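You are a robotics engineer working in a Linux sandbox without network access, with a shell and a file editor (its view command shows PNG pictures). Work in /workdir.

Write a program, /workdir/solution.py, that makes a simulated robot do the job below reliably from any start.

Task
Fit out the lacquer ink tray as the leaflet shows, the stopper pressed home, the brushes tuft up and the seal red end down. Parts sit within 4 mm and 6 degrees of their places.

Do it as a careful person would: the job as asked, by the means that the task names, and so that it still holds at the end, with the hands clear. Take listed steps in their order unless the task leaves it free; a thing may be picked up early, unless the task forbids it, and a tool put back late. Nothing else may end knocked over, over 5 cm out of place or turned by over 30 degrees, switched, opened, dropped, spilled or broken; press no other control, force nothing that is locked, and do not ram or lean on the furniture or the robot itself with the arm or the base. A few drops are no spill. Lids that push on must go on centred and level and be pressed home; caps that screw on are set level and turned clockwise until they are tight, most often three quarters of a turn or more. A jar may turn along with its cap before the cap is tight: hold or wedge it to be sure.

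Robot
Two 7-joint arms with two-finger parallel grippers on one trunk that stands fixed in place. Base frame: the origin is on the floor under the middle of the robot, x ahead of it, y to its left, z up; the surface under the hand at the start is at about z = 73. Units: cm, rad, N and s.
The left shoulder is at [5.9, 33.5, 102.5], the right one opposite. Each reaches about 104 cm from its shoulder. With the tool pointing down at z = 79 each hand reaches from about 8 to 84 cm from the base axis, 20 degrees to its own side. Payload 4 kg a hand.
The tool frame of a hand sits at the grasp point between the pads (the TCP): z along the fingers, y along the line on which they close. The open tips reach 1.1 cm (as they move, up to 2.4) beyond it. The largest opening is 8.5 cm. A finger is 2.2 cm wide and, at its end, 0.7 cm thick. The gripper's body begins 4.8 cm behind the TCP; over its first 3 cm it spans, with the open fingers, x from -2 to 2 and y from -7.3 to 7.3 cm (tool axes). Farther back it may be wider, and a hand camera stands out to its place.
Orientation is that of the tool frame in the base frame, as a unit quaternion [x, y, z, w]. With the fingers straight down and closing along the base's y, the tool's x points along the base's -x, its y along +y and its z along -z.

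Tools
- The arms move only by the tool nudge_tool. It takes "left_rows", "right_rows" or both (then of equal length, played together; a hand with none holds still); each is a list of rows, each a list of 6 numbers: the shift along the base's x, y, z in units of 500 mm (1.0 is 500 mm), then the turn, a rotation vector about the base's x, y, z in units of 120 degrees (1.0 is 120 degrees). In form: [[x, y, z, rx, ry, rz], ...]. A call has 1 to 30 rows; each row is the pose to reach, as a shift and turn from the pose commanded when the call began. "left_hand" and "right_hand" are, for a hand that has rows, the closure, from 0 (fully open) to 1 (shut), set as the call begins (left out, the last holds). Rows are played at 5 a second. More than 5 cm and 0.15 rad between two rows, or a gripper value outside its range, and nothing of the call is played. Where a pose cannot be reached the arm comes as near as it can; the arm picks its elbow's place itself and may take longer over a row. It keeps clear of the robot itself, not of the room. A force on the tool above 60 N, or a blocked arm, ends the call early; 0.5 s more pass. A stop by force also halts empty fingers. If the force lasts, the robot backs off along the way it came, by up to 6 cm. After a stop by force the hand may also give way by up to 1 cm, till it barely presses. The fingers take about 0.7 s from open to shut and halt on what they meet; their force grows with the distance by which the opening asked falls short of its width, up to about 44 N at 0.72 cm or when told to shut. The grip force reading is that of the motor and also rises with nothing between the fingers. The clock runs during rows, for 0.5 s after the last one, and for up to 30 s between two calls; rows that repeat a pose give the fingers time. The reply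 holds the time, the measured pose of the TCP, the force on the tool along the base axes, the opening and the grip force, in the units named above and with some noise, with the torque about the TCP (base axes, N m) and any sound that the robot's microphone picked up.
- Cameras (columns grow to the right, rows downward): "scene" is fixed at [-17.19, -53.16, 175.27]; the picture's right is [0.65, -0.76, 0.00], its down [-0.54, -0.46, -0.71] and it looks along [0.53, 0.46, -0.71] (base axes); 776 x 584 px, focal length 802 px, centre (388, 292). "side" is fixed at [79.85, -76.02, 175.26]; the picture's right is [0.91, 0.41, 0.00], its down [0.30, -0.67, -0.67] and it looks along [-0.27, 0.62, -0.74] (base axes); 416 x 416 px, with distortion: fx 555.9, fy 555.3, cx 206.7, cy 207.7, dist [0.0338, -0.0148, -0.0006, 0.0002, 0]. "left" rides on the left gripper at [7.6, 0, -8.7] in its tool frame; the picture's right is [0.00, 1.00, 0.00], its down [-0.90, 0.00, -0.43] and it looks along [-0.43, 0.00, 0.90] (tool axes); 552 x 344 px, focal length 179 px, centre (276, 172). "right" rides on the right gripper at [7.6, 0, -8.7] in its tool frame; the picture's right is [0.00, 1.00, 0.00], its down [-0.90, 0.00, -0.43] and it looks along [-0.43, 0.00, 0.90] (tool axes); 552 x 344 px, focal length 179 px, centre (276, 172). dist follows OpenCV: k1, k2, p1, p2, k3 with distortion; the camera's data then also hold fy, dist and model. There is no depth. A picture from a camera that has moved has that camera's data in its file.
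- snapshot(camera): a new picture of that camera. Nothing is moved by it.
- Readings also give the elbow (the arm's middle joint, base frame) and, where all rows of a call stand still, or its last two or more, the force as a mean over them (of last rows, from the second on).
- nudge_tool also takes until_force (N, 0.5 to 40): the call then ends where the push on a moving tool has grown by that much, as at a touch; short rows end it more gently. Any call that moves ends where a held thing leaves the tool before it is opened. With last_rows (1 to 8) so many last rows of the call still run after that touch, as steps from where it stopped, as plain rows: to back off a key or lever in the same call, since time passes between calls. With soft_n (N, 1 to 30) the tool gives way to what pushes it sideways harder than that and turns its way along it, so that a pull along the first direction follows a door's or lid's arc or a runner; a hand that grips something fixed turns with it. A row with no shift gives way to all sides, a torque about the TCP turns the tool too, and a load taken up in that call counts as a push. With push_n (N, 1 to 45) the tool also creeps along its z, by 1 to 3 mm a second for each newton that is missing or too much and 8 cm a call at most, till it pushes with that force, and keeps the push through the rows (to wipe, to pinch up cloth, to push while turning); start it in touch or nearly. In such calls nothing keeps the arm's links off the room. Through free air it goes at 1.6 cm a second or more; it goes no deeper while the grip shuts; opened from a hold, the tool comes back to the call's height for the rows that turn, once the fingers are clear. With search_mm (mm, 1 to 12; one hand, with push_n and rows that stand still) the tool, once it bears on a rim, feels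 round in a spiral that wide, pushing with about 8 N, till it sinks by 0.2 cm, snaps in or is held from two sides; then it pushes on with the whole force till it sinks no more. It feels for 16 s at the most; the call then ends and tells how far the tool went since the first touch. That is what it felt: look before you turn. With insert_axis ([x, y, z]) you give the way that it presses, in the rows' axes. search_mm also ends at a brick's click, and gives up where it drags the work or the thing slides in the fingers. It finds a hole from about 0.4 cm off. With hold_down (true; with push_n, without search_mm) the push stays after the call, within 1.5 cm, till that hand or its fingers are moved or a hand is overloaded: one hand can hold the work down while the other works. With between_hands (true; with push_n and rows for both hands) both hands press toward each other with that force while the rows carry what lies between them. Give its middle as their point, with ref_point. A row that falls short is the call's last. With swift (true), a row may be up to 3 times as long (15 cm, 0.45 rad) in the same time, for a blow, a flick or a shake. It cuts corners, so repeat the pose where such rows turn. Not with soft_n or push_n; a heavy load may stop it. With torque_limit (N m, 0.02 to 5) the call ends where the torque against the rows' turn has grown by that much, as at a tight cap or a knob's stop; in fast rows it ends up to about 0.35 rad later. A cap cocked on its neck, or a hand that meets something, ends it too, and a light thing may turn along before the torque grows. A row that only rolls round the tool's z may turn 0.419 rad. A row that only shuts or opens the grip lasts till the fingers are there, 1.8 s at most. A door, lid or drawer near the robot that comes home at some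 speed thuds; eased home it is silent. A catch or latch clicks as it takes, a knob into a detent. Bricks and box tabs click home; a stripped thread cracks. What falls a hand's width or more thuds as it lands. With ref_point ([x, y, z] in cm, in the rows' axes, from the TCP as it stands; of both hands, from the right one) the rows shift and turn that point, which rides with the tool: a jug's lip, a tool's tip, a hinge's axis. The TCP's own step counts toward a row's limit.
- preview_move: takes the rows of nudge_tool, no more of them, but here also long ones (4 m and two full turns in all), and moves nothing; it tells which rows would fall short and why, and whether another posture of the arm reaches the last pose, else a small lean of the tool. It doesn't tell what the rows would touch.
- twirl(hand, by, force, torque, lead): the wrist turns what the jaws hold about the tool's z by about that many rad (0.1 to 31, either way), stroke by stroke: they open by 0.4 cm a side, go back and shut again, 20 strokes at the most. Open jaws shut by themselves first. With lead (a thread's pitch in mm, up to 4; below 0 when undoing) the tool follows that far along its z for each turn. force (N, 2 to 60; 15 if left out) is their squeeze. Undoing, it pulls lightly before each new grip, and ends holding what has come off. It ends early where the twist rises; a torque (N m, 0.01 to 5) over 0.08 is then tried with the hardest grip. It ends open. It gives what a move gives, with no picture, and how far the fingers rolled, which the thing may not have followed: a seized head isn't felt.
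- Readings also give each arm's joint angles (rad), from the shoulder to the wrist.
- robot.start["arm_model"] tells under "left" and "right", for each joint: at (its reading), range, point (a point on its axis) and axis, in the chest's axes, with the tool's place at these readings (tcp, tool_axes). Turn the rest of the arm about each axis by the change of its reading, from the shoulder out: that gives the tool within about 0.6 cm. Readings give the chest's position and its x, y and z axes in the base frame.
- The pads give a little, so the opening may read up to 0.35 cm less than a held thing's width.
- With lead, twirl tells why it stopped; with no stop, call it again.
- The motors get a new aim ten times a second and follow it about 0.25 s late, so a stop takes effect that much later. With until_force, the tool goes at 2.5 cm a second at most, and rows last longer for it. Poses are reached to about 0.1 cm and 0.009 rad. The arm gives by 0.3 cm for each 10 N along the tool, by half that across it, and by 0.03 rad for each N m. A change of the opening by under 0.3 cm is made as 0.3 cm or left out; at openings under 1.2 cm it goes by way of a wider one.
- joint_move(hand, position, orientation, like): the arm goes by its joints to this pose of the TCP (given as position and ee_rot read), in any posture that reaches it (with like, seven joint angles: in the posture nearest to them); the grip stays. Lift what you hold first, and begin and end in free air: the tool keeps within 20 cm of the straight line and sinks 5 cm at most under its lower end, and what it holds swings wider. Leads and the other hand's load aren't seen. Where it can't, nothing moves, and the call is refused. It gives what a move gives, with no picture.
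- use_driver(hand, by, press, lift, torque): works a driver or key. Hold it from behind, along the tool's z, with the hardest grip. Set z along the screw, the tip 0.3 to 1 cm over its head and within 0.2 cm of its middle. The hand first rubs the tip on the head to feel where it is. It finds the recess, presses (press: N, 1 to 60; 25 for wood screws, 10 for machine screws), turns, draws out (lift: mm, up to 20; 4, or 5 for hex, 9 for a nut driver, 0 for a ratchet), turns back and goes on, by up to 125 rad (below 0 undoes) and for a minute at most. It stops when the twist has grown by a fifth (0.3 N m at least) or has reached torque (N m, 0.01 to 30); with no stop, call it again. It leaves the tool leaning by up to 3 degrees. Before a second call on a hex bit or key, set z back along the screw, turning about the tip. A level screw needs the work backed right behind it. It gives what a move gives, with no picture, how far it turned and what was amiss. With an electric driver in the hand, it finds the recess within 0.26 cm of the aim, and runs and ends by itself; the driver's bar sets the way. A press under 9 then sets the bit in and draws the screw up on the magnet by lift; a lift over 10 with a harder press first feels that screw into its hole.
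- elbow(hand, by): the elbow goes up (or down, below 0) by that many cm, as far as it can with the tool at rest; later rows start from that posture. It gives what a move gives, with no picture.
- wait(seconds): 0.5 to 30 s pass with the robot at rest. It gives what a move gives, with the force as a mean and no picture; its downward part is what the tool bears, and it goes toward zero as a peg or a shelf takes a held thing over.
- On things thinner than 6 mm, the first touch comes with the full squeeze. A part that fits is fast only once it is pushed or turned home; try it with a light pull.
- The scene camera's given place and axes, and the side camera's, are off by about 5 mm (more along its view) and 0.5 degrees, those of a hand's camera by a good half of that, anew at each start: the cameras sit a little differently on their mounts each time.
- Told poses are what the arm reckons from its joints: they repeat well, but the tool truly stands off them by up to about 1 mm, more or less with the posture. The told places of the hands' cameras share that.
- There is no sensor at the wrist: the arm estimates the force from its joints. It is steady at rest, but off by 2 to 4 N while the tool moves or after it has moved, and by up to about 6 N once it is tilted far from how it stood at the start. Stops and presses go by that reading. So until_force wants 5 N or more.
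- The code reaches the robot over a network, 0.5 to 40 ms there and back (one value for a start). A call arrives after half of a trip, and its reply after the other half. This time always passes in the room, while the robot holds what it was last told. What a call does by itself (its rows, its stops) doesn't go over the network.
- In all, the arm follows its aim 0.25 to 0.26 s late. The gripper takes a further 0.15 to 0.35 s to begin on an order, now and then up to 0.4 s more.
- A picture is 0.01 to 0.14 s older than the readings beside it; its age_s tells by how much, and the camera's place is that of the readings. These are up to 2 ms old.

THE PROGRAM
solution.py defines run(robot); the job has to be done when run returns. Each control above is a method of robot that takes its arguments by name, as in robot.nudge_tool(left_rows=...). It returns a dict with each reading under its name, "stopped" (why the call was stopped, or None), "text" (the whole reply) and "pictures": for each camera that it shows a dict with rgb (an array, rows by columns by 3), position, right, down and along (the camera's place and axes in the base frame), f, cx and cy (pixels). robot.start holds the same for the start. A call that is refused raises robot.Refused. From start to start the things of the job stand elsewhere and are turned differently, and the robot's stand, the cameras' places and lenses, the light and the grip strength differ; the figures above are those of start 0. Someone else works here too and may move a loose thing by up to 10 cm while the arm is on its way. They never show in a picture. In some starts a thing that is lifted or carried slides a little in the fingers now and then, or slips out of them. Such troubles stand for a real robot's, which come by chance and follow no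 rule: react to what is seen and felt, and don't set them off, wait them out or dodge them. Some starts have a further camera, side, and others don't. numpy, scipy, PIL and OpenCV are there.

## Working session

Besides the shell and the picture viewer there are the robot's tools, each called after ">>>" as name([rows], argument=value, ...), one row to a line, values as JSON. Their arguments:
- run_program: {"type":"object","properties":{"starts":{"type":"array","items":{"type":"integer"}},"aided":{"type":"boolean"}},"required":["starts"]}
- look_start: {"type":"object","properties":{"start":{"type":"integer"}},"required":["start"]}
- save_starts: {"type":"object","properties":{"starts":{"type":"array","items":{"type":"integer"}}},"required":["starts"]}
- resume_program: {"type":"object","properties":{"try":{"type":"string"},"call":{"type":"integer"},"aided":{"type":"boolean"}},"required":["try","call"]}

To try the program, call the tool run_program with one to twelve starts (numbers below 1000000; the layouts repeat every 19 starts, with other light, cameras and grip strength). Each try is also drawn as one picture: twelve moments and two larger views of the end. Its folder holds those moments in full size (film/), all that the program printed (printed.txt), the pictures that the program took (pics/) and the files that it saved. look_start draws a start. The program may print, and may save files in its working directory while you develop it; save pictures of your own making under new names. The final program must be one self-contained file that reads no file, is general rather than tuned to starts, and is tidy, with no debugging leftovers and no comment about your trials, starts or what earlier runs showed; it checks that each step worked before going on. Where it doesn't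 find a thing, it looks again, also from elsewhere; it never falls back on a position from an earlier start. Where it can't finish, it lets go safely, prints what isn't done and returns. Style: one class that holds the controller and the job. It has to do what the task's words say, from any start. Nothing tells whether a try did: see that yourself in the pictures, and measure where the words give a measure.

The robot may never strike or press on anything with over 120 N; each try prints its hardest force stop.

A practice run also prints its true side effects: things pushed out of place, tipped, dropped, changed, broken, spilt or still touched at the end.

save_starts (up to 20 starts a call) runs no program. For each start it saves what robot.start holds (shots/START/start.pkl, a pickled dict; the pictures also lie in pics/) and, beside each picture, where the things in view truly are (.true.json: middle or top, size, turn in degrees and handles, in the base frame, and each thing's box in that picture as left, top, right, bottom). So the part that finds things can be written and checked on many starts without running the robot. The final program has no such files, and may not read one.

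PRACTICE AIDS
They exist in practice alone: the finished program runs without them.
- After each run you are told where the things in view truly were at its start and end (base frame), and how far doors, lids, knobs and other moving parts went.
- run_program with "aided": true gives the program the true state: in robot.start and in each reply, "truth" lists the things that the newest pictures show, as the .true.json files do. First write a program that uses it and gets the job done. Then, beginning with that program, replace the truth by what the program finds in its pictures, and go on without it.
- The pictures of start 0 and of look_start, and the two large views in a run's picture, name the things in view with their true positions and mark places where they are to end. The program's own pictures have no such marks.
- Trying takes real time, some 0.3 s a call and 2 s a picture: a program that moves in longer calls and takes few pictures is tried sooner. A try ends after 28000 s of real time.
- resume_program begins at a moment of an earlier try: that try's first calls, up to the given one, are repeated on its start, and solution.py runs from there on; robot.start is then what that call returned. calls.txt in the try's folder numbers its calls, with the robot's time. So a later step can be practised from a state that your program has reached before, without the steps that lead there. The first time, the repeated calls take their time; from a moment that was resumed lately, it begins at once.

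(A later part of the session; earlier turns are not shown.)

```bash
cd /workdir && sed -n 470,655p src/f_job.py
```

```text
                room = headroom(site.shut, carry(np.float32(poses), tips).reshape(len(poses), len(own), 16, 3))
                table[room.T < 0.12 - drop] = np.inf

            def examine(end, rows, columns):
                tools = frames[end][columns] @ grasps[rows] @ skews[end]
                cost, gaps, _ = fit_at(sites[end], tools, pinch.width, allowances[end])
                beyond = np.isinf(postures(hand, tools)[1] + postures(hand, shift(z=HOVER) @ tools)[1])
                return np.where(beyond, np.inf, cost), gaps, tools

            found = cheapest(own, ends, lambda *index: examine(*index)[0], best.cost if best else np.inf)
            if found:
                cost, row, columns = found
                _, (gap,), (tool,) = examine(0, [row], columns[:1])
                best = SimpleNamespace(cost=cost, hand=hand, tool=tool, gap=gap, pinch=pinch, grasp=grasps[row],
                                       target=target, allowance=allowance, skew=skew)
        return best

    def resting_places(self, name, slenderness=STOUT):
        """Poses on the bare board, well clear of all else, in which a part can be set down and is not too slender."""
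        part, relief = self.parts[name], self.relief(without=name)
        room = cv2.distanceTransform(np.uint8(abs(relief - plain(self.board[2, 3])) < 10), cv2.DIST_L2, 5)
        spot = RELIEF_ORIGIN + CELL * np.array(np.unravel_index(room.argmax(), room.shape))
        attitudes = {tuple(np.round((attitude @ twin)[2, :3], 1) + 0.0): attitude @ twin
                     for twin in (*part.twins, np.eye(4)) for attitude in part.attitudes}
        poses = [shift(*spot, self.board[2, 3]) @ turn("z", yaw) @ laid(part, attitude)
                 for attitude in attitudes.values() if abs(attitude[2, :3]) @ part.size < slenderness * part.size.min()
                 for yaw in range(0, 360, 45)]
        return [pose for pose in poses if headroom(relief, carry(pose, part.edges.points)) > -0.05]

    def plan(self, name, aside=False):
        """The next transfer of a part, if any: into its seat, or aside, to a place from which it is better to take."""
        source, seat, allowance = self.poses[name], self.seat(name), self.parts[name].allowance
        rolls = [turn("x", roll) for roll in (0, -8, 8, -16, 16)]
        directs = (self.transfer(name, source, seat, allowance, roll) for roll in rolls if not aside)
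        direct = next(filter(None, directs), None)
        if direct and (direct.cost < 6.5 or name in self.staged):
            return direct
        stages = []
        for place in self.resting_places(name):
            onward = self.transfer(name, place, seat, allowance)
            if onward or angle(place[2, :3], source[2, :3]) < 35:
                stages.append((onward.cost if onward else np.inf, place))
        stages.sort(key=lambda stage: stage[0])
        for skew in [turn("z", twist) for twist in (0, -20, 20, -35, 35)] + rolls[1:]:
            for cost, place in stages:
                if direct and direct.cost < cost + 1.5:
                    break
                first = self.transfer(name, source, place, GRAZE, skew)
                if first and not (direct and direct.cost < first.cost + 1.5):
                    return first
            if direct:
                break
        return direct

    def shoving(self, name):
        """The pose of the tool behind a part, and the way from there, for a push that makes it easy to take, if any."""
        part, pose, relief = self.parts[name], self.poses[name], self.relief(without=name)
        points, centre, site = carry(pose, part.edges.points), carry(pose, part.balance), site_of(relief, [])
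        level, narrowed = heights(relief, centre), widened(relief, -0.1)
        x, y = pose[:2, part.size.argmax()] if part.size.max() > 6.0 else self.board[:2, 0]
        fingers = np.array([upright(side, 0.0, 0.15, yaw, lean) @ shift(-0.7 * np.sign(lean), 0.0, -fingertip(0.0))
                            for side in (-0.8, -0.4, 0.0, 0.4, 0.8) for yaw in (0, 180) for lean in range(-45, 46, 15)])
        options = [(np.inf, None, None)]
        for heading in np.degrees(np.arctan2(y, x)) + np.arange(0, 360, 90):
            frame = shift(*centre[:2], level) @ turn("z", heading)
            starts = frame @ shift(y=carry(inverse(frame), points)[:, 1].min() - 0.7 - SHOVE_LEAD) @ fingers
            cramped, costs = np.min([self.discomfort(hand, starts) for hand in SIDE], 0), []
            for way in np.outer(np.arange(0.0, 16.0, SHOVE_LEAD), frame[:3, 1]):
                cramped[np.isinf(fit_at(site, shift(*way) @ starts, 0.0, 0.0)[0])] = np.inf
                if (cramped.min() == np.inf or headroom(narrowed, points + way) < -0.15
                        or heights(relief, centre + way + frame[:3, 1]) < level - 0.1):
                    break
                grasp = self.transfer(name, shift(*way) @ pose, shift(*way) @ pose) if way.any() else None
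                costs.append(grasp.cost + 0.3 * len(costs) if grasp else np.inf)
                options.append((max(costs[-2:]) + cramped.min(), starts[cramped.argmin()], way))
        cost, start, way = min(options, key=lambda option: option[0])
        return (self.choose(start[None], 0.0), way + SHOVE_LEAD * unit(way)) if cost < np.inf else None

    def hindrance(self, name):
        """The nearest loose part beside this one that is stout enough to be set aside."""
        points = carry(self.poses[name], self.parts[name].edges.points)
        gaps = {other: clearance(points, placed(self.poses[other], self.parts[other].solids)).min()
                for other in set(STEPS) - self.done - self.missing - {name}}
        for other in sorted(gaps, key=gaps.get):
            size = self.parts[other].size
            if gaps[other] < 4.0 and size.max() < STOUT * size.min() and self.plan(other, aside=True):
                return other
        raise RuntimeError("the fingers cannot take it where it lies")

    def placing(self, targets, allowance):
        """The best of these poses for the part as it is held, with the opening and the height for letting go."""
        part, relief, options = self.parts[self.held], self.relief(), []
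        for target in targets:
            tools = target @ part.symmetries @ inverse(self.hold)
            cost, gaps, drops = fit_at(site_of(relief, placed(target, part.solids)), tools, self.width, allowance)
            cost += self.discomfort(self.hand, tools)
            best = cost.argmin()
            options.append(SimpleNamespace(cost=cost[best], target=target, symmetry=part.symmetries[best],
                                           gap=gaps[best], drop=drops[best]))
        if not options or min(option.cost for option in options) == np.inf:
            raise RuntimeError("it cannot be set down as it is held")
        return min(options, key=lambda option: option.cost)

    # ---- handling

    def approach(self, name, aside):
        """Brings the open hand over a part, and plans anew until a look from there bears the plan out."""
        plan = self.plan(name, aside)
        for count in range(6):
            before = self.poses[name]
            if plan:
                self.use(plan.hand)
                self.travel(shift(z=HOVER) @ plan.tool, plan.gap)
                self.look()
                if not self.track(name):
                    self.missing.add(name)
            else:
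                self.make_room(name)
            if not plan or name in self.missing or apart(self.parts[name], before, self.poses[name]) > 0.8:
                self.locate(name)
                plan = self.plan(name, aside)
                continue
            self.resolve(name, CLEAR)
            plan = self.transfer(name, self.poses[name], plan.target, plan.allowance, plan.skew)
            plan = plan or self.plan(name, aside)
            if plan and plan.hand == self.hand and (count or self.at(shift(z=HOVER) @ plan.tool, 0.7, 0.1)):
                return plan
        raise RuntimeError("it does not stay in its place")

    def take(self, name, plan):
        """Grips a part as planned and lifts it a little."""
        above, width = shift(z=HOVER) @ plan.tool, plan.pinch.width
        if not self.at(above, 0.7, 0.1):
            self.travel(above, plan.gap)
        if abs(self.gap() - plan.gap) > 0.3:
            self.grip(plan.gap)
        self.trim(above, 0.2)
        idle = self.force()[2]
        if not self.glide(plan.tool, until_force=8.0) and self.force()[2] < idle + 6.0:
            self.trim(plan.tool, 0.14)
        if self.tool()[2, 3] > plan.tool[2, 3] + 0.25 or self.force()[2] > idle + 10.0:
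            raise RuntimeError("the fingers met something on their way down")
        off = difference(np.eye(4), inverse(self.tool()) @ plan.tool)
        self.since[name] = self.count
        self.missing.add(name)
        self.clasp(width - 0.35, width + 0.35 if plan.skew[0, 0] == 1 else plan.gap - 0.2)
        self.missing.discard(name)
        self.held, self.width = name, round(self.gap(), 1)
        self.hold = self.grasp = rigid(off * (1, 0, 1, 0, 1, 0)) @ inverse(plan.grasp)
        self.glide(shift(z=1.5) @ self.tool(), 0.8)
        if self.gap() > width + 0.1 and len(self.parts[name].symmetries) <= 4:
            raise RuntimeError("it sits askew in the fingers")

    def make_room(self, name):
        """Frees a part that the fingers cannot take: by a push, or else by setting aside what hems it in."""
        push = self.shoving(name)
        if push:
            self.shove(name, *push)
        else:
            other = self.hindrance(name)
            self.locate(other)
            self.move(other, aside=True)

    def shove(self, name, start, way):
        """Pushes a part along the ground with the shut fingers, lengthwise or sideways, to where it has more room."""
        self.travel(shift(z=HOVER) @ start, 0.0)
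        self.trim(shift(z=HOVER) @ start, 0.2)
        self.since[name] = self.count
        if not self.glide(start, until_force=8.0):
            self.glide(shift(*way) @ start, 0.5, until_force=8.0)
            self.put(name, shift(*self.tool()[:3, 3] - start[:3, 3] - SHOVE_LEAD * unit(way)) @ self.poses[name])
            self.glide(shift(*-SHOVE_LEAD * unit(way)) @ self.tool())
        self.glide(shift(z=HOVER) @ self.tool())

    def clasp(self, least, most):
        """Shuts the fingers, and opens them again unless they halt between these openings."""
        gap, self.plumb = self.gap(), -self.tool()[2, :3]
        self.grip(0.0)
        if not least < self.gap() < most:
            self.grip(gap)
            raise RuntimeError("the fingers did not close on it")

    def meeting(self, name, taker):
        """Where to hold the part for the other hand, and the grasp with which that can take it and seat it."""
        part, seat = self.parts[name], self.seat(name)
        width = part.pinches[0].width
```

```bash
cd /workdir && cat src/e_planner.py; grep -n "def clearance" -A18 src/*.py; grep -n "CLUTTER" src/*.py
```

```text
# ----------------------------------------------------------------------------------- planning

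MAX_LEAN, FULL_GAP = 65.0, 8.52
CAMERA_PLACE = np.array([7.6, 0.0, -10.0])
ROW_UNITS = np.repeat([50.0, np.radians(120)], 3)


@functools.lru_cache(maxsize=None)
def gripper_points(gap):
    """Points on the pads' ends, on the whole fingers, and on the body of the gripper."""
    solids = gripper_solids(gap)
    pads = np.vstack([solid.corners for solid in solids[:2]])
    fingers = [solid.corners for solid in solids[:8]] + [edge_points([solid], 0.5).points for solid in solids[:6]]
    fingers += [edge_points([solid], 0.9).points for solid in solids[6:8]]
    body = [solid.corners for solid in solids[8:]] + [face_points(solids[6:], 1.3).points]
    body = np.vstack(body)
    return np.float32(pads[pads[:, 2] > 0]), np.float32(np.vstack(fingers)), np.float32(body[body[:, 2] < -4.7])


def grasps_of(part, pinch):
    """Poses of the tool in the part's frame, by direction and by place, and how insecure each hold is."""
    low, high = np.array([(pinch.xs[k], 0.0, pinch.zs[k]) for k in (0, 1)])
    xs, zs = (np.linspace(a - 1.05, b + 1.05, 2 * round((b - a + 2.1) / 0.3) + 1) if b - a < 4
              else np.linspace(a, b, 17) for a, b in (pinch.xs, pinch.zs))
    places = np.array([(x, 0.0, z) for x in xs for z in zs])
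    flips = (0, 180) if len(part.symmetries) % 2 else (0,)
    turns = np.array([turn("y", pitch) @ turn("z", flip) for pitch in range(0, 360, 15) for flip in flips])
    tools = rigid(np.c_[places, 0 * places]) @ turns[:, None] @ shift(z=1.1 - fingertip(pinch.width))
    contacts = np.clip(places, low, high)
    x, _, z = np.moveaxis((contacts - places) @ turns[:, :3, :3], -1, 0)
    bite = np.min([1.1 - abs(x), 1.1 - z, (1.8 - abs(x) - z) / np.sqrt(2)], 0)
    lever = np.linalg.norm(carry(pinch.frame, contacts) - part.balance, axis=1)
    cost = 0.6 / np.maximum(bite, 0.1) ** 2 + part.heft * lever
    pad = tools[..., 2, :] @ np.c_[gripper_solids(pinch.width)[0].corners, np.ones(12)].T
    cost[(bite < 0.3) | (pad.min(-1) < pinch.span[0]) | (pad.max(-1) > pinch.span[1])] = np.inf
    clarity = (unit(carry(pinch.frame @ turns, CAMERA_PLACE)) @ part.aspects.T).max(1)
    cost += 2.0 * (clarity.max() - clarity)[:, None]
    return pinch.frame @ tools, cost


def site_of(relief, solids):
    """The reliefs, with their margins, that the gripper must clear where these solids lie."""
    whole = relief_of(solids, relief)
    return SimpleNamespace(shut=widened(relief, 0.1), open=widened(whole, 0.1), body=widened(whole, 0.7),
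                           near=widened(relief, 0.5), far=widened(relief, 1.5))


def fit_at(site, tools, width, allowance):
    """For each pose of the tool at a site: how cramped it is, the best opening, and how far it must stay up."""
    tools, options = np.float32(tools), []
    shut = carry(tools, gripper_points(width)[1])
    for slack, cost in ((1.6, 0.0), (0.7, 0.6)):
        gap = float(np.clip(width + slack, 1.4, FULL_GAP))
        fingers, body = (carry(tools, points) for points in gripper_points(gap)[1:])
        drop = np.max([0.12 - headroom(site.shut, shut), 0.12 - headroom(site.open, fingers),
                       0.6 - headroom(site.body, body), np.zeros(len(tools))], 0)
        cost += (0.8 * (headroom(site.near, fingers) + drop < 0) + 0.8 * (headroom(site.far, body) + drop < 1.2)
                 + 0.5 * (drop > 0) + 2.5 * drop)
        options.append([np.where(drop > allowance, np.inf, cost), np.full(len(tools), gap), drop])
    return np.where(options[0][0] <= options[1][0], *options)


def cheapest(own, ends, examine, limit):
    """The row of least cost and its best column at each end, or None if it costs more than the limit.

    The tables of the ends hold lower bounds; examine(end, rows, columns) gives what is still to be added.
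    """
    checked = [np.zeros(table.shape, bool) for table in ends]
    for batch in itertools.count(20, 10):
        totals = own + sum(table.min(1) for table in ends)
        rows = np.argsort(totals)[:batch]
        rows = rows[totals[rows] < limit]
        if not len(rows):
            return None
        columns = [table[rows].argmin(1) for table in ends]
        fresh = [~marks[rows, picks] for marks, picks in zip(checked, columns)]
        if not any(flags[0] for flags in fresh):
            return totals[rows[0]], rows[0], [picks[0] for picks in columns]
        for end, flags in enumerate(fresh):
            if flags.any():
                index = rows[flags], columns[end][flags]
                ends[end][index] += examine(end, *index)
                checked[end][index] = True


def straight(start, end):
    """Closely spaced poses from one to another."""
    return stepped(start, np.linspace(0, 1, 400)[:, None] * difference(start, end))


def sweeps(start, end, home):
    """The ways from one pose to another, each with how much of a detour it is.

    They turn either way round: as the tool leans, or upright in between, or also drawn toward a home place.
    """
    shares = np.linspace(0, 1, 400)[:, None]
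    relative = Rotation.from_matrix(end[:3, :3] @ start[:3, :3].T)
    yaw = 2 * np.arctan2(*relative.as_quat(canonical=True)[2:])
    swing = (Rotation.from_rotvec([0, 0, -yaw]) * relative).as_rotvec()
    shifts, bulge = shares * (end - start)[:3, 3], np.clip(4 * np.minimum(shares, 1 - shares), 0, 1)
    for total in (yaw, yaw - np.copysign(2 * np.pi, yaw)):
        turns = Rotation.from_rotvec(shares * (0, 0, total)) * Rotation.from_rotvec(shares * swing)
        axes = turns.apply(start[:3, 2])
        righting = unit(np.cross(axes, (0, 0, -1))) * np.arccos(np.clip(-axes[:, 2:], -1, 1))
        for righted, drawn in ((0, 0.0), (0, 0.4), (1, 0.0), (1, 0.4)):
            steps = np.c_[shifts + drawn * bulge * (home - start[:3, 3] - shifts) * (1, 1, 0),
                          (Rotation.from_rotvec(righted * bulge * righting) * turns).as_rotvec()]
            yield stepped(start, steps), righted, drawn + 0.05 * abs(total)


def paced(poses, pace):
    """Rows along closely spaced poses, at most the pace apart, and closer at both ends."""
    turns = Rotation.from_matrix(poses[:, :3, :3])
    lengths = np.maximum(np.linalg.norm(np.diff(poses[:, :3, 3], axis=0), axis=1) / pace,
                         (turns[1:] * turns[:-1].inv()).magnitude() / 0.12).cumsum()
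    middles = np.arange(int(lengths[-1] + 3) if lengths[-1] > 0.5 else 1) + 0.5
    marks = np.minimum(np.minimum(middles, middles[::-1]) / 2, 1).cumsum()
    return list(poses[1:][np.searchsorted(lengths, lengths[-1] * marks[:-1] / marks[-1])]) + [poses[-1]]
src/a_geometry.py:134:def clearance(points, solids, limit=3.0):
src/a_geometry.py-135-    """How far each point is from the solids, up to a limit; below 0 it is inside one."""
src/a_geometry.py-136-    result = np.full(len(points), float(limit))
src/a_geometry.py-137-    low, high = points.min(0) - limit, points.max(0) + limit
src/a_geometry.py-138-    for solid in solids:
src/a_geometry.py-139-        if (solid.corners.max(0) > low).all() and (solid.corners.min(0) < high).all():
src/a_geometry.py-140-            result = np.minimum(result, (solid.normals @ points.T - solid.offsets[:, None]).max(0))
src/a_geometry.py-141-    return result
src/a_geometry.py-142-
src/a_geometry.py-143-
src/a_geometry.py-144-def strike(solid, origin, rays):
src/a_geometry.py-145-    """How far along each ray the solid is met (inf for a miss), and on which face."""
src/a_geometry.py-146-    slope = (solid.normals @ rays.T) + 1e-12
src/a_geometry.py-147-    reach = (solid.offsets - solid.normals @ origin)[:, None] / slope
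src/a_geometry.py-148-    enter = np.where(slope < 0, reach, -np.inf)
src/a_geometry.py-149-    near, far = enter.max(0), np.where(slope > 0, reach, np.inf).min(0)
src/a_geometry.py-150-    return np.where((near < far) & (near > 0), near, np.inf), enter.argmax(0)
src/a_geometry.py-151-
src/a_geometry.py-152-
src/b_models.py:53:CLUTTER = box((-80.0, -40.0), (-16.0, 44.0), (0.0, 7.0), "other")
src/f_job.py:205:        self.ground = relief_of(self.fixed + placed(pose, [CLUTTER]))
```

```bash
cd /workdir && cat lg.sh; cat hooks.py | head -120; grep -n "no sweep" runs/03[2-6]*/log.txt | cut -c1-220 | awk -F: '{print $1}' | sort | uniq -c | tail -30; grep -h "no sweep" runs/03[2-6]*/log.txt | grep held | cut -c1-200
```

```text
#!/bin/bash
# lg.sh run from to [grep -v pattern]
awk -v a=$2 -v b=$3 '$1>=a && $1<=b' /workdir/runs/$1/log.txt | grep -v -E "${4:-travel|look }" | sed -E 's/ +/ /g; s/\[ /[/g; s/the force on the tool changed by as much as a/FORCE/; s/ \[\]$//; s/\{.until_force.: ([0-9]+).0\}/u\1/; s/ T \[[^]]*\]//' | cut -c1-${W:-150}


# ======================================================================= development only
import pickle, sys, time, traceback
np.set_printoptions(precision=2, suppress=True, linewidth=250)
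_NAME = {'purple inkstone': 'inkstone', 'ink stick rest': 'rest', 'vermilion ink stick': 'ink stick', 'copper water dropper': 'dropper',
         'seal paste pot': 'pot', 'blue porcelain lid': 'lid', 'walnut brush stand': 'stand', 'bamboo writing brush': 'bamboo brush',
         'black writing brush': 'black brush', 'red writing brush': 'red brush', 'green stone seal': 'seal', 'brass stopper': 'stopper',
         'lacquer ink tray': 'tray'}
_Q = []
_quality = quality
def quality(totals, trust=0.0):
    _Q.append(_quality(totals, trust)); return _Q[-1]
class TimeUp(Exception): pass
DROPS, RESUME = [], None
class DevJob(InkTrayJob):
    def __init__(s, robot):
        s.logf = open('log.txt', 'w'); s.fuse = None; s.rng = np.random.default_rng(int(abs(robot.start['left_position'][0] * 1000))); s.states = []; s.truth = {}; s.events = []; s.name = ''; s.verbose = False; s.given_up = set()
        class Tap:
            def __getattr__(_, k): return getattr(robot, k)
            def snapshot(_, camera): s.snap = robot.snapshot(camera=camera); return s.snap
        if RESUME:
            Tap.start = {**robot.start, 'pictures': {h: robot.snapshot(camera=h)['pictures'][h] for h in SIDE}}
        super().__init__(Tap())
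    def survey(s):
        if not RESUME: return super().survey()
        import base64; st = pickle.loads(base64.b64decode(RESUME))
        s.poses, s.done, s.cameras, s.board_colours, s.hand = st['poses'], set(st['done']), st['cameras'], st['colours'], st['hand']
        s.since = dict.fromkeys(s.poses, 0); s.missing = st['more']['missing']; s.lay_board(st['board']); STEPS[:] = st['steps']; s.look()
    def hindrance(s, n):
        r = super().hindrance(n); s.ev('aside', r); return r
    def shove(s, n, *a):
        s.ev('shove', n); s.verbose = True
        try: super().shove(n, *a)
        finally: s.verbose = False
    def p(s, *a): print('%5.0f' % s.reading['t'], *a, file=s.logf, flush=True)
    def ev(s, *a): s.p('!!', *a); s.events.append('%.0f ' % s.reading['t'] + ' '.join(map(str, a)))
    def q(s): r = np.array(_Q); _Q.clear(); return r
    def err(s, n):
        t = s.truth.get(n)
        if t is None or n not in s.poses: return ''
        part, pose = s.parts[n], s.poses[n]; per = 360 / len(part.symmetries)
        dy = (np.degrees(np.arctan2(pose[1, 0], pose[0, 0])) - t['yaw'] + per / 2) % per - per / 2 if per > 20 else 0
        return 'err %s yaw %.1f tilt %.1f/%d' % (carry(pose, part.middle) - t['centre'], dy, np.degrees(np.arccos(np.clip(pose[2, 2], -1, 1))), t['tilt'])
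    def command(s, control, **k):
        if s.reading['t'] > LIMIT: raise TimeUp
        try: super().command(control, **k)
        finally:
            r, h = s.reading, s.hand; sound = [x for x in r if 'sound' in x or 'heard' in x]
            if r['stopped'] or sound or s.verbose or k.get('until_force', 9.0) != 9.0 or control != 'nudge_tool':
                s.p('    ', control[:5], h[0], {a: b for a, b in k.items() if a in ('until_force', 'push_n')}, np.array(r[h + '_position']), 'F', r[h + '_force'], 'T', r[h + '_ft_torque'], 'gap', r[h + '_finger_gap'], r[h + '_finger_force'],
                    (r['stopped'] or '').split('): ')[-1][:45], [(x, r[x]) for x in sound])
                if sound and 'snap' not in str(r[sound[0]]): s.ev('sound', r[sound[0]])
            extra = [l for l in r['text'].split('\n') if l and l.split(':')[0] not in r and not l.startswith('stopped')]
            if extra: s.p('     text', ' | '.join(extra)[:200])
    def look(s, hand=None):
        v = super().look(hand); hand = v.hand
        for t in s.snap.get('truth') or []: s.truth[_NAME.get(t['name'], t['name'])] = t
        s.states.append(dict(tag=sys._getframe(1).f_code.co_name, name=s.name, hand=hand, tool=v.tool, gap=v.gap, number=v.number, t=s.reading['t'],
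                             poses=dict(s.poses), since=dict(s.since), done=list(s.done), more=dict(missing=set(s.missing), staged=set(s.staged)), cameras=dict(s.cameras), board=s.board, colours=dict(s.board_colours),
                             held=s.held, plumb=s.plumb, hold=s.hold, grasp=s.grasp, width=s.width, truth=dict(s.truth), joints=s.reading[hand + '_joint angles'],
                             lens={k: x for k, x in s.snap['pictures'][hand].items() if k != 'rgb'}))
        s.p('  look', v.number, s.states[-1]['tag'], hand[0]); _Q.clear()
        return v
    def travel(s, goal, gap=None):
        super().travel(goal, gap); d = difference(s.tool(), goal); a, c = postures(s.hand, goal)
        s.p('    travel', s.hand[0], goal[:3, 3], goal[:3, 2], 'miss', d[:3], np.round(d[3:] * 1000), 'q', np.array(s.reading[s.hand + '_joint angles']), a[4:], 'c %.1f' % c)
    def sweep_to(s, goal, gap=None):
        t = s.reading['t']; r = super().sweep_to(goal, gap)
        if not r: s.ev('no sweep', s.name, 'held' * bool(s.held), 'moved' * (t != s.reading['t'])); s.p('    from', s.tool()[:3, 3], s.tool()[:3, 2], s.reading[s.hand + '_joint angles'], 'to', goal[:3, 3], goal[:3, 2])
        return r
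    def trim(s, goal, slack):
        s.trims = [difference(s.tool(), goal)]; super().trim(goal, slack)
        s.p('    trim %.2f' % slack, len(s.trims) - 1, ' '.join('%d' % x for x in np.round(s.trims[-1] * [100, 100, 100, 1000, 1000, 1000])))
    def correct_camera(s, views):
        c = s.cameras[s.hand]; super().correct_camera(views); s.p('cal', s.hand, difference(np.eye(4), inverse(c) @ s.cameras[s.hand]) * [1, 1, 1, 57, 57, 57], s.err('tray'))
    def find(s, n, views, area, count=10):
        pose, fit = super().find(n, views, area, count)
        if count < 10: _Q.clear(); quality(fit); return pose, fit
        old = s.poses.get(n); s.poses[n] = pose; s.p('find', n, len(views), 'q %.2f m %.0f' % (quality(fit), merit(fit)), s.err(n)); _Q.clear()
        if old is None: del s.poses[n]
        else: s.poses[n] = old
        return pose, fit
    def track(s, n):
        r = super().track(n); s.p('  track', n, r, s.q(), s.err(n)); return r
    def search(s, n, k): s.ev('search', n, k); super().search(n, k)
    def pass_over(s, n):
        s.ev('pass', n); s.verbose = True
        try: super().pass_over(n)
        finally: s.verbose = False
    def set_down(s, places): s.ev('set down', s.held); super().set_down(places)
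    def resolve(s, n, trust=0.0):
        r = super().resolve(n, trust); s.p('  resolve', n, r, s.err(n)); t = s.truth.get(n); part = s.parts[n]
        if t and t['tilt'] < 45 and part.twins:
            c = [s.poses[n] @ w for w in (np.eye(4), *part.twins)]
            k = int(np.argmin([min(np.linalg.norm(difference(p @ y, turn('z', t['yaw']))[3:]) for y in part.symmetries) for p in c]))
            if np.linalg.norm(difference(c[0], c[k])[3:]) > 0.08: s.ev('twin wrong', n, bool(r), round(np.degrees(np.linalg.norm(difference(c[0], c[k])[3:]))))
        return r
    def play(s, poses, gap=None, **o):
        if s.held and s.fuse is not None and 'until_force' not in o and gap is None:
            if s.fuse < len(poses):
                k, n = s.fuse, s.held; s.fuse = None; DROPS.remove(n)
                if k: super().play(poses[:k])
                s.ev('DROP', n, s.tool()[:3, 3]); s.held = None; s.missing.add(n)
                super().play((list(poses[k:]) + [poses[-1]] * 3)[:3], s.width + 2.0)
                raise RuntimeError('dropped on purpose')
            s.fuse -= len(poses)
        return super().play(poses, gap, **o)
    def release(s, gap): s.fuse = None; super().release(gap)
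    def take(s, n, plan):
        s.fuse = int(s.rng.integers(7, 22)) if n in DROPS else None
        s.p('take', n, plan.hand, 'cost %.1f' % plan.cost, 'lean %.0f' % angle(plan.tool[:3, 2], np.array([0, 0, -1.])), 'gap', plan.gap, 'skew' * int(plan.skew[1, 1] < 1), 'grasp', plan.grasp[:3, 3], plan.grasp[:3, 2], s.err(n))
        super().take(n, plan); s.p('  held', s.gap(), s.reading[s.hand + '_finger_force'], s.reading[s.hand + '_force'])
    def sight_load(s, view, touched=False):
        g = s.grasp; super().sight_load(view, touched); pads = shift(z=fingertip(s.width) - .8); d = difference(pads, s.hold @ inverse(g) @ pads)
        s.p('  load', s.q(), d[:3], np.degrees(d[3:]), s.err(s.held))
        if not np.allclose(s.grasp, g, atol=0.003): s.ev('slid', s.held, d[:3], np.round(np.degrees(d[4]), 1))
    def sight_seat(s, n, view):
        old = s.seat(n)
        try: seat = super().sight_seat(n, view)
      2 runs/032_start142/log.txt
      2 runs/034_start146/log.txt
      1 runs/035_start151/log.txt
      3 runs/035_start152/log.txt
      2 runs/035_start153/log.txt
      2 runs/035_start155/log.txt
      1 runs/035_start156/log.txt
      4 runs/035_start157/log.txt
      3 runs/036_start159/log.txt
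      2 runs/036_start160/log.txt
      2 runs/036_start161/log.txt
      7 runs/036_start162/log.txt
  329 !! no sweep lid held 
  329 !! no sweep lid held 
  762 !! no sweep black brush held 
```

```bash
cd /workdir && sed -n 1,235p src/b_models.py
```

```text
# ------------------------------------------------------------------------------------- models
# The tray's frame has its origin on the board under the tray's middle, x to the right and y away
# from the robot. A part's frame has its origin under the part's middle.

TABLE_HEIGHT, BOARD, FLOOR, WALL, CONTENTS = 73.0, 0.9, 0.6, 2.0, 3.2
SLOT_X, SLOT_Y = -2.4, 2.5
HOLE_DEPTH = 2.7

# How each material looks beside the board: its brightness, redness and yellowness (all logarithmic),
# and the spreads of its brightness, saturation and hue.
COLOURS = {
    "other": (0.0, 0.1, 0.1, 0.9, 0.35, 0.3),
    "board": (0.0, 0.14, 0.19, 0.22, 0.04, 0.016),
    "table": (0.5, 0.09, 0.21, 0.25, 0.06, 0.018),
    "paper": (0.5, 0.01, 0.0, 0.4, 0.08, 0.05),
    "gripper": (-0.65, 0.01, -0.01, 0.6, 0.07, 0.08),
    "lacquer": (-1.0, 0.11, 0.01, 0.45, 0.16, 0.08),
    "red lacquer": (-0.46, 0.87, 0.09, 0.3, 0.2, 0.05),
    "beech": (0.0, 0.26, 0.39, 0.28, 0.06, 0.02),
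    "paulownia": (0.18, 0.1, 0.215, 0.36, 0.06, 0.022),
    "stone": (-0.45, 0.14, -0.09, 0.45, 0.04, 0.055),
    "wood": (0.1, 0.25, 0.36, 0.5, 0.075, 0.022),
    "white": (0.38, 0.001, 0.015, 0.42, 0.05, 0.05),
    "paste": (-0.59, 1.0, 0.04, 0.25, 0.12, 0.05),
    "cobalt": (-0.25, -0.22, -0.45, 0.25, 0.13, 0.05),
    "copper": (-0.11, 0.49, 0.38, 0.42, 0.15, 0.045),
    "hole": (-1.6, 0.3, 0.15, 0.35, 0.17, 0.12),
    "brass": (-0.18, 0.22, 0.72, 0.45, 0.22, 0.05),
    "vermilion": (-0.25, 0.84, 0.25, 0.35, 0.2, 0.11),
    "walnut": (-0.45, 0.25, 0.19, 0.38, 0.11, 0.04),
    "ebony": (-0.8, 0.12, 0.135, 0.4, 0.13, 0.045),
    "horn": (-0.85, 0.1, 0.1, 0.45, 0.1, 0.05),
    "jade": (0.05, -0.21, 0.24, 0.28, 0.05, 0.055),
    "bamboo": (0.05, 0.2, 0.47, 0.25, 0.06, 0.022),
}
MATERIALS = list(COLOURS)
# Backgrounds that can pass for a material when they are in shadow or mirror the room.
LOOK_ALIKES = {"paulownia": ["table", "paper"], "ebony": ["board", "lacquer", "walnut"],
               "horn": ["board", "lacquer", "walnut"]}
BOARD_COLOUR = -1.15, 0.26, 0.25
RACK_BASE = block(17.0, 3.0, (0.0, 0.4), "beech", (23.0, 14.0))
# The strokes of the two gold characters on the ink stick, each from one x and y to another.
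INSCRIPTION = [(0.03, 1.8, 0.03, 0.4), (-0.45, 1.5, 0.57, 1.5), (-0.65, 1.08, 0.7, 1.08),
               (-0.38, 1.72, -0.6, 1.33), (-0.05, 0.98, -0.63, 0.5), (0.1, 0.98, 0.68, 0.5),
               (0.03, -0.62, 0.03, -1.9), (-0.48, -0.62, -0.48, -1.0), (0.52, -0.62, 0.52, -1.0),
               (-0.48, -0.62, 0.52, -0.62), (-0.48, -0.98, 0.52, -0.98), (-0.52, -1.15, 0.55, -1.15),
               (-0.65, -1.33, 0.68, -1.33), (-0.6, -1.53, 0.63, -1.53), (-0.52, -1.72, 0.55, -1.72),
               (-0.65, -1.92, 0.68, -1.92)]
# The floor of the inkstone's well is dark along its walls.
WELL_SHADE = [(-2.2, 2.6, -2.2, 4.6), (-2.2, 4.6, 2.2, 4.6), (2.2, 4.6, 2.2, 2.6)]
CLUTTER = box((-80.0, -40.0), (-16.0, 44.0), (0.0, 7.0), "other")
FINGER_SHADE = box((-1.1, 1.1), (-0.7, 0.7), (-6.0, 2.3), "gripper")
# The edges of the open gripper that show best in its camera, in the tool's frame.
GRIPPER_OUTLINE = wire_model([(-0.87, 4.2, 0.98, -0.88, 4.18, -2.16), (-0.93, 4.22, -2.6, -1.02, 4.28, -2.66),
                              (1.2, 4.35, -0.22, 1.18, 4.37, -2.54), (1.23, 4.84, 0.2, 1.25, 4.84, -2.4),
                              (1.22, 4.52, -2.74, 1.17, 4.89, -2.71), (0.82, 5.52, -1.33, 0.8, 5.54, -2.31),
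                              (0.82, 5.98, -3.18, 0.82, 6.51, -3.38), (1.33, 7.24, -4.39, 1.36, 6.97, -6.3),
                              (1.68, 3.02, -4.83, 1.73, 2.24, -5.75), (0.82, 1.84, -5.08, 0.86, 2.15, -5.32),
                              (1.08, 0.69, -4.89, 1.09, 1.23, -4.88)])


def tray_solids():
    """The floor, the walls, and the linings that have the slots for the dividers."""
    height, slot = (FLOOR, WALL - 0.05), 0.35
    solids = [box((-9.3, 9.3), (-9.5, 9.5), (0.0, FLOOR), "lacquer"),
              box((-8.6, 8.6), (-8.8, 8.8), (0.1, FLOOR + 0.002), "red lacquer")]
    solids += [box(xs, (-9.5, 9.5), height, "lacquer") for xs in ((-9.3, -8.9), (8.5, 9.3))]
    solids += [box((-9.3, 9.3), ys, height, "lacquer") for ys in ((-9.5, -9.1), (9.1, 9.5))]
    solids.append(box((4.1, 4.5), (-8.7, 8.7), height, "lacquer"))
    for ys in ((-9.2, -8.7), (8.7, 9.2)):
        solids += [box(xs, ys, height, "lacquer") for xs in ((-8.5, SLOT_X - slot), (SLOT_X + slot, 8.5))]
    for xs in ((-9.0, -8.5), (3.7, 4.2)):
        solids += [box(xs, ys, height, "lacquer") for ys in ((-9.2, SLOT_Y - slot), (SLOT_Y + slot, 9.2))]
    return solids


def fixture_solids():
    """The board's rack, cleats and stopper block."""
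    solids = [block(17.0, 3.0, (0.0, 3.2), "beech", (23.0, 14.0)),
              block(1.8, 1.8, (0.0, 1.2), "beech", (-27.6, 15.0))]
    solids += [block(4.0, 0.6, (0.0, 0.8), "beech", (-17.0, y)) for y in (8.5, 13.5)]
    solids += [block(2.4, 0.4, (0.0, 0.5), "beech", (x * reach, y + side))
               for y, reach in ((14.0, 4.5), (18.0, 7.1)) for x in (-1, 1) for side in (-0.55, 0.55)]
    return solids


def ground_solids():
    """The board, the table, and the room that the leaflet takes."""
    return [box((-33.0, 33.0), (-12.0, 20.0), (-BOARD, 0.0), "board"),
            box((-80.0, 39.0), (-16.0, 44.0), (-4.0, -BOARD), "table"),
            wedge((-21.0, 21.0), [(22.1, -BOARD), (41.5, -BOARD), (38.0, 25.6), (37.2, 25.6)], "paper")]


def gripper_solids(gap):
    """The gripper and the wrist in the tool's frame; the two pads come first."""
    tip, half = fingertip(gap), gap / 2
    outline = [(-1.1, tip - 3.75), (1.1, tip - 3.75), (1.1, tip - 0.4), (0.7, tip), (-0.7, tip), (-1.1, tip - 0.4)]
    knuckle = (5.9 + 0.16 * gap, -5.8 - 0.3 * gap)
    finger = [prism(*([(x, y, z) for x, z in outline] for y in (half + 0.7, half)), "gripper"),
              box((-0.8, 0.8), (half + 0.7, half + 1.3), (tip - 4.2, tip - 0.6), "gripper"),
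              wedge((-1.4, 1.4), [(half + 0.1, tip - 4.9), (half + 3.0, tip - 4.9), (half + 2.9, tip - 3.7),
                                  (half + 1.2, tip - 2.9), (half + 0.1, tip - 3.7)], "gripper"),
              wedge((-1.95, 1.95), [(0.6, -9.0), (knuckle[0], knuckle[1] - 1.0), (knuckle[0], knuckle[1] + 0.5),
                                    (half + 2.9, tip - 4.2), (half + 0.1, tip - 3.9), (0.6, -5.5)], "gripper")]
    pairs = zip(finger, placed(turn("z", 180), finger))
    return [solid for pair in pairs for solid in pair] + [
        prism([(-3.1, -4.2, -9.5), (3.1, -4.2, -9.5), (3.1, 4.2, -9.5), (-3.1, 4.2, -9.5)],
              [(-2.0, -3.2, -4.8), (2.0, -3.2, -4.8), (2.0, 3.2, -4.8), (-2.0, 3.2, -4.8)], "gripper"),
        drum(3.9, (-24.0, -9.5), "gripper"), drum(5.2, (-37.0, -24.0), "gripper"),
        box((3.7, 9.5), (-1.3, 1.3), (-11.8, -7.7), "gripper"),
        box((3.0, 7.4), (-4.6, 4.6), (-16.0, -13.5), "gripper"),
        box((-5.6, -3.1), (-1.5, 1.5), (-11.3, -7.8), "gripper")]


def fingertip(gap):
    """How far the fingers reach beyond the tool's point at this opening."""
    return np.sqrt(5.71 ** 2 - (gap / 2 - 0.49) ** 2) - 3.2


def pinch(width, xs, zs, frame=np.eye(4), span=(-30.0, 30.0), passing=False):
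    """Two sides of a part that the pads can take, closing along the frame's y.

    They bear on the rectangle of xs and zs, and must themselves stay within the span of z.
    A passing hold serves only to offer the part to the other hand.
    """
    return SimpleNamespace(width=width, xs=xs, zs=zs, frame=frame, span=span, passing=passing)


def mark(strokes, blur, reach, profile, colour):
    """The telltale for a pattern of strokes on a part's top, which shows as a change toward this colour.

    The profile gives the height of that top at some values of y.
    """
    xs, ys = np.meshgrid(*(np.linspace(-half, half, 2 * round(1.5 * half / blur) + 1) for half in reach))
    points = np.dstack([xs, ys, np.interp(ys, list(profile), list(profile.values()))])
    ink = np.vstack([np.linspace(stroke[:2], stroke[2:], 30) for stroke in strokes])
    distances = np.linalg.norm(points[..., None, :2] - ink, axis=-1).min(-1)
    pattern = np.exp(-(distances / blur) ** 2 / 2)
    return functools.partial(mark_score, SimpleNamespace(points=points, pattern=pattern, colour=np.array(colour)))


def kit():
    """The tray and its parts, in the order in which they are looked for.

    A part has its seat in the frame of its host and goes in by its depth, with some play; a tall one stands in a
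    hole. It is in its guides once less than snug is left of that way, and the fingers may leave it the last
    allowance. It is the same after 1 / turns of a full turn, and can lie in any of its attitudes, the usual one
    first. It is easily taken for its twins; its telltale scores each of them, and is seen best from its aspects.
    The fingers should take it near its balance point, the more so the greater its heft.
    """
    def part(solids, host, seat, depth, turns, pinches, attitudes=(), twins=(), aspects=((0, 0, 1), (0, 0, -1)),
             telltale=None, heft=0.15, balance=None, play=0.08, spacing=0.3):
        model = model_of(solids, spacing)
        centre = model.middle if balance is None else np.array([0.0, 0.0, balance])
        return SimpleNamespace(
            **vars(model), host=host, seat=seat, depth=depth, allowance=min(depth - 0.5, 0.9),
            tall=depth > 2.0, snug=depth - 0.65 if depth > 2.0 else min(0.45, 0.55 * depth), play=play,
            pinches=pinches, heft=heft, balance=centre,
            symmetries=np.array([turn("z", 360 * k / turns) for k in range(turns)]), attitudes=attitudes or [erect],
            twins=[shift(*centre) @ twin @ shift(*-centre) for twin in twins], aspects=unit(np.array(aspects, float)),
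            telltale=telltale or functools.partial(shape_score, model))

    def divider(length, notch_at, bridge, seat, turns):
        solids = [box((-length / 2, notch_at - 0.36), (-0.29, 0.29), (0.0, 1.4), "paulownia"),
                  box((notch_at + 0.36, length / 2), (-0.29, 0.29), (0.0, 1.4), "paulownia"),
                  block(0.74, 0.58, bridge, "paulownia", (notch_at, 0.0))]
        notch = functools.partial(notch_score, model_of(solids, 0.3), np.array([notch_at, 0.0, 1.4 - np.mean(bridge)]))
        pinches = [pinch(0.6, (-length / 2, length / 2), (0.0, 1.4))]
        pinches += [pinch(1.4, (x, x), (-0.29, 0.29), shift(z=0.7) @ turn("x", 90), passing=True) for x in (-4.6, 4.6)]
        return part(solids, "tray", seat, 1.4, turns, pinches, [erect, turn("x", 90)],
                    flips[1:2] if turns == 2 else flips, around[::2], notch, heft=0.3)

    def dish(floor, inner, zs, material, seat_x, turns, **more):
        walls = [box(xs, (-5.28, 5.28), zs, material) for xs in ((-2.77, -inner[0]), (inner[0], 2.77))]
        walls += [box((-inner[0], inner[0]), ys, zs, material) for ys in ((-5.28, -inner[1]), (inner[1], 5.28))]
        return part([floor, *walls], "tray", shift(seat_x, -3.25, FLOOR), 1.4, turns,
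                    [pinch(5.58, (-5.28, 5.28), (0.0, zs[1]), across)], spacing=0.4, **more)

    def brush(radius, ferrule, belly, length, material, seat_y):
        solids = [drum((radius - 0.1, radius), (0.0, 0.1), material), drum(radius, (0.1, ferrule), material),
                  drum(radius, (ferrule, ferrule + 1.5), "horn"), drum(radius, (ferrule + 1.5, belly), "white"),
                  drum((radius, 0.08), (belly, length), "white")]
        return part(solids, "stand", shift(0, seat_y, 3.6 - HOLE_DEPTH), HOLE_DEPTH, 24,
                    [pinch(2 * radius, (0.0, 0.0), (0.0, ferrule), span=(0.0, ferrule))], [erect, turn("y", 90)],
                    aspects=around, balance=6.0, spacing=0.45)

    erect, across, flips = np.eye(4), turn("z", 90), [turn(axis, 180) for axis in "zxy"]
    around = [(0, 1, 0), (1, 0, 0), (0, -1, 0), (-1, 0, 0)]
    basin = wedge((-2.2, 2.2), [(-4.7, 0.0), (4.7, 0.0), (4.7, 1.3), (1.7, 2.2), (-4.7, 2.2)], "stone")
    well = mark(WELL_SHADE, 0.9, (1.9, 4.3), {1.7: 2.2, 4.7: 1.3}, (-1, 0, 0))
    inscription = mark(INSCRIPTION, 0.08, (0.9, 2.3), {0.0: 1.49}, (1, -0.33, 0.33))
    spout = placed(shift(1.66, 0.0, 2.22) @ turn("y", 40), [drum((0.22, 0.17), (0.0, 1.38), "copper")])
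    holes = [block(1.7, 1.7, (3.59, 3.603), "hole", (0.0, -6.3))]
    holes += [drum(radius, (3.59, 3.603), "hole", (0.0, y)) for radius, y in ((0.63, 6.3), (0.53, 2.1), (0.43, -2.1))]
    return {
        "tray": part(tray_solids(), None, None, 0.0, 1, [], spacing=0.7),
        "stand": part([block(3.76, 17.0, (0.0, 3.6), "walnut"), *holes], "tray", shift(6.5, 0, FLOOR), 1.4, 1,
                      [pinch(3.8, (-8.5, 8.5), (0.0, 3.6), across)], twins=flips[:1], heft=0.5, spacing=0.4),
        "inkstone": dish(basin, (2.2, 4.7), (0.0, 2.48), "stone", 0.8, 1, twins=flips[:1], telltale=well, heft=1.2),
        "rest": dish(block(5.54, 10.56, (0.0, 1.9), "wood"), (1.25, 4.37), (1.9, 2.38), "wood", -5.6, 2, heft=0.5),
        "pot": part([drum(2.6, (0.1, 1.4), "white"), drum(2.3, (0.0, 0.1), "white"), drum(2.1, (1.3, 1.403), "paste"),
                     *hoop(2.1, 2.6, (1.4, 2.47), "white")], "tray", shift(-5.6, 5.75, FLOOR), 1.4, 24,
                    [pinch(5.2, (0.0, 0.0), (0.1, 2.47))], heft=0.5, play=0.3),
        "lid": part([drum((1.9, 2.05), (0.0, 0.5), "white"), drum(2.6, (0.5, 0.8), "cobalt"),
                     drum((2.6, 0.73), (0.8, 1.28), "cobalt"), drum(0.73, (1.28, 2.5), "white")],
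                    "pot", shift(z=1.97), 0.5, 24, [pinch(1.48, (0.0, 0.0), (1.3, 2.5), span=(1.35, 30.0))], heft=0.5),
        "dropper": part([drum(2.5, (0.0, 2.15), "copper"), drum((2.45, 0.8), (2.15, 2.5), "copper"),
                         drum(0.8, (2.5, 3.5), "copper"), drum(0.4, (3.49, 3.503), "hole"), *spout],
                        "tray", shift(0.8, 5.75, FLOOR), 1.4, 1,
                        [pinch(1.56, (0.0, 0.0), (2.5, 3.5), turn("z", yaw), (2.6, 30.0)) for yaw in (-22.5, 22.5)],
                        twins=[turn("z", yaw) for yaw in range(2, 360, 2)], aspects=[(-1, 0, 2)],
                        telltale=functools.partial(shape_score, model_of(spout, 0.12)),
                        heft=0.5, balance=2.0, play=0.4, spacing=0.25),
        "seal": part([block(1.58, 1.58, (0.003, 6.2), "jade"), block(1.5, 1.5, (0.0, 0.03), "paste")],
                     "stand", shift(0, -6.3, 3.6 - HOLE_DEPTH), HOLE_DEPTH, 4, [pinch(1.6, (-0.8, 0.8), (0.0, 6.2))],
                     [erect, turn("y", 90)], flips[1:2], spacing=0.25),
        "ink stick": part([block(2.18, 8.38, (0.0, 1.49), "vermilion")], "rest", shift(z=1.9), 0.5, 1,
                          [pinch(2.2, (-4.19, 4.19), (0.0, 1.49), across),
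                           pinch(1.5, (-4.19, 4.19), (-1.09, 1.09), shift(z=0.745) @ across @ turn("x", 90))],
                          [erect, turn("y", 90), turn("x", 90)], flips, [(0, 0, 1)], inscription, heft=0.3),
        "bamboo brush": brush(0.6, 13.5, 16.7, 19.1, "bamboo", 6.3),
        "black brush": brush(0.5, 12.4, 14.9, 17.4, "ebony", 2.1),
        "red brush": brush(0.4, 11.45, 13.85, 15.7, "vermilion", -2.1),
        "long divider": divider(17.98, SLOT_Y, (0.7, 1.4), shift(SLOT_X, 0, FLOOR) @ turn("z", 90), 1),
        "short divider": divider(12.78, 0.0, (0.0, 0.7), shift(SLOT_X, SLOT_Y, FLOOR), 2),
        "stopper": part([drum((0.28, 0.35), (0.0, 0.12), "brass"), drum(0.35, (0.12, 0.8), "brass"),
                         drum(0.75, (0.8, 1.02), "brass"), drum((0.38, 0.65), (1.02, 1.55), "brass"),
                         drum(0.65, (1.55, 2.38), "brass")], "dropper", shift(z=2.7), 0.8, 24,
                        [pinch(1.3, (0.0, 0.0), (1.55, 2.3), span=(1.05, 30.0)),
                         pinch(2.38, (0.0, 0.0), (0.0, 0.0), shift(z=1.19) @ turn("x", 90)),
                         pinch(1.5, (0.0, 0.0), (0.9, 0.9), span=(-30.0, 1.9))],
                        [turn("y", -94), erect, flips[1]], aspects=around, balance=1.7, spacing=0.14),
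    }
```

```bash
cd /workdir && W=260 ./lg.sh 036_start162 725 800 "zzzz" | head -60; ls runs/036_start162/ runs/036_start162/film | head -40
```

```text
 726 look 101 move l
 726 seat [0.82 0.82] [0.06 -0.02 -0. ] [-0.09 -0.11 -0.03] err [0.04 -0.02 0.02] yaw 0.1 tilt 0.0/0
 726 seated bamboo brush True [0.59 0.63] misfit 0.47 err [-0.03 -0.05 -0.03] yaw 0.0 tilt 0.4/1
 738 travel l [50.75 -5. 94.42] [0.62 0.17 -0.77] miss [-0.05 0.07 0.03] [9. 3. -4.] q [1.11 0.62 0.12 1.58 0.8 0.89 1.35] [1.03 1.05 1.21] c 0.1
 738 look 102 peek l
 738 seat [0.83 0.83] [-0.07 -0.01 0.02] [0.05 0.04 -0.3 ] err [-0.03 0.01 0.02] yaw -0.2 tilt 0.0/0
 738 seated bamboo brush True [0.71 0.72] misfit 0.39 err [-0.1 0. -0.01] yaw 0.0 tilt 0.7/1
 738 === attempt black brush
 751 travel l [60.21 -20.29 91.44] [-0. -0.64 -0.77] miss [-0.02 0.01 0.07] [4. -4. 5.] q [0.71 0.98 0.39 0.99 -1.1 1.09 -1.61] [-0.32 0.84 -1.95] c 0.0
 751 look 103 peek l
 751 track black brush True [0.66 0.64 0.66 0.64 0.64] err [-0.01 -0.17 -0.01] yaw 0.0 tilt 0.1/0
 751 resolve black brush True err [-0.01 -0.17 -0.01] yaw 0.0 tilt 0.1/0
 756 travel l [60.17 -20.49 86.26] [-0.13 -0.48 -0.87] miss [-0.04 -0.05 -0.01] [1. -0. -3.] q [0.68 1.18 0.41 0.59 -0.92 1.33 -1.66] [-0.16 1.22 -1.87] c 0.0
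 756 look 104 approach l
 756 track black brush True [0.71 0.63 0.71 0.63 0.63] err [-0.01 -0.12 -0.01] yaw 0.0 tilt 0.0/0
 756 resolve black brush True err [-0.01 -0.12 -0.01] yaw 0.0 tilt 0.0/0
 756 take black brush left cost 1.6 lean 30 gap 2.6 grasp [-0.7 0. 8.97] [0.5 0. -0.87] err [-0.01 -0.12 -0.01] yaw 0.0 tilt 0.0/0
 756 trim 0.20 0 -3 0 -1 1 -1 -3
 760 nudge l u8 [60.16 -20.49 83.26] F [-0.4, -1.0, -1.1] gap 2.63 0.1
 760 trim 0.14 0 2 5 0 1 1 -5
 762 held 0.97 40.6 [0.2, -1.4, -1.9]
 762 !! no sweep black brush held 
 762 from [60.21 -20.43 84.79] [-0.13 -0.48 -0.87] [0.696, 1.196, 0.442, 0.616, -0.951, 1.316, -1.634] to [47.94 -5.07 89.59] [0.25 0.43 -0.87]
 774 joint l {} [52.4 34.83 107.56] F [-0.2, -1.0, -2.1] gap 0.0 28.7 the held thing left the tool; the commanded p [('heard', 'thud')]
 774 !! sound thud
 774 !! FAIL black brush it slipped from the fingers
 776 === attempt black brush
 776 !! search black brush 0
 776 !! no sweep black brush 
 776 from [52.43 34.71 110.44] [-0.11 0.49 -0.86] [0.068, 0.534, -0.36, 1.122, 0.616, 1.819, 0.991] to [50.71 30.28 90.47] [0.09 0.33 -0.94]
 776 !! no sweep black brush 
 776 from [52.43 34.71 110.44] [-0.11 0.49 -0.86] [0.068, 0.534, -0.36, 1.122, 0.616, 1.819, 0.991] to [46.46 40.15 111.25] [-0.11 0.49 -0.86]
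 779 joint l {} [52.77 35.23 108.91] F [-0.3, -0.7, -2.3] gap 0.0 29.2
 785 travel l [50.71 30.28 90.47] [0.09 0.33 -0.94] miss [0.02 0.03 -0. ] [0. -2. 0.] q [-0.14 0.59 -0.66 1.76 0.78 1.13 0.96] [0.77 1.11 0.97] c 0.0
 785 look 105 peek l
 785 !! no sweep black brush 
 785 from [50.69 30.25 90.47] [0.09 0.33 -0.94] [-0.143, 0.588, -0.661, 1.756, 0.784, 1.126, 0.956] to [57.01 38.04 90.47] [-0.3 -0.17 -0.94]
 798 joint l {} [40.83 19.73 108.88] F [-0.1, -1.4, -2.6] gap 4.97 0.0
 798 !! no sweep black brush 
 798 from [40.83 19.73 108.88] [-0.3 -0.17 -0.94] [-0.253, 0.405, -0.663, 1.36, -0.033, 1.676, -0.916] to [57.01 38.04 90.47] [-0.3 -0.17 -0.94]
 798 !! FAIL black brush the arm does not get there
 799 === attempt black brush
 799 !! search black brush 0
 799 !! no sweep black brush 
 799 from [40.84 19.7 111.94] [-0.3 -0.17 -0.94] [-0.239, 0.396, -0.66, 1.272, -0.042, 1.766, -0.93] to [55.08 40.08 90.47] [-0.17 -0.3 -0.94]
runs/036_start162/:
calls.txt
events.txt
film
film.png
log.txt
pics
printed.txt
solution.py
states.pkl

runs/036_start162/film:
00_0s.png
01_86s.png
02_128s.png
03_212s.png
04_335s.png
05_530s.png
06_734s.png
07_1029s.png
08_1280s.png
09_1582s.png
10_1847s.png
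11_2206s.png
```

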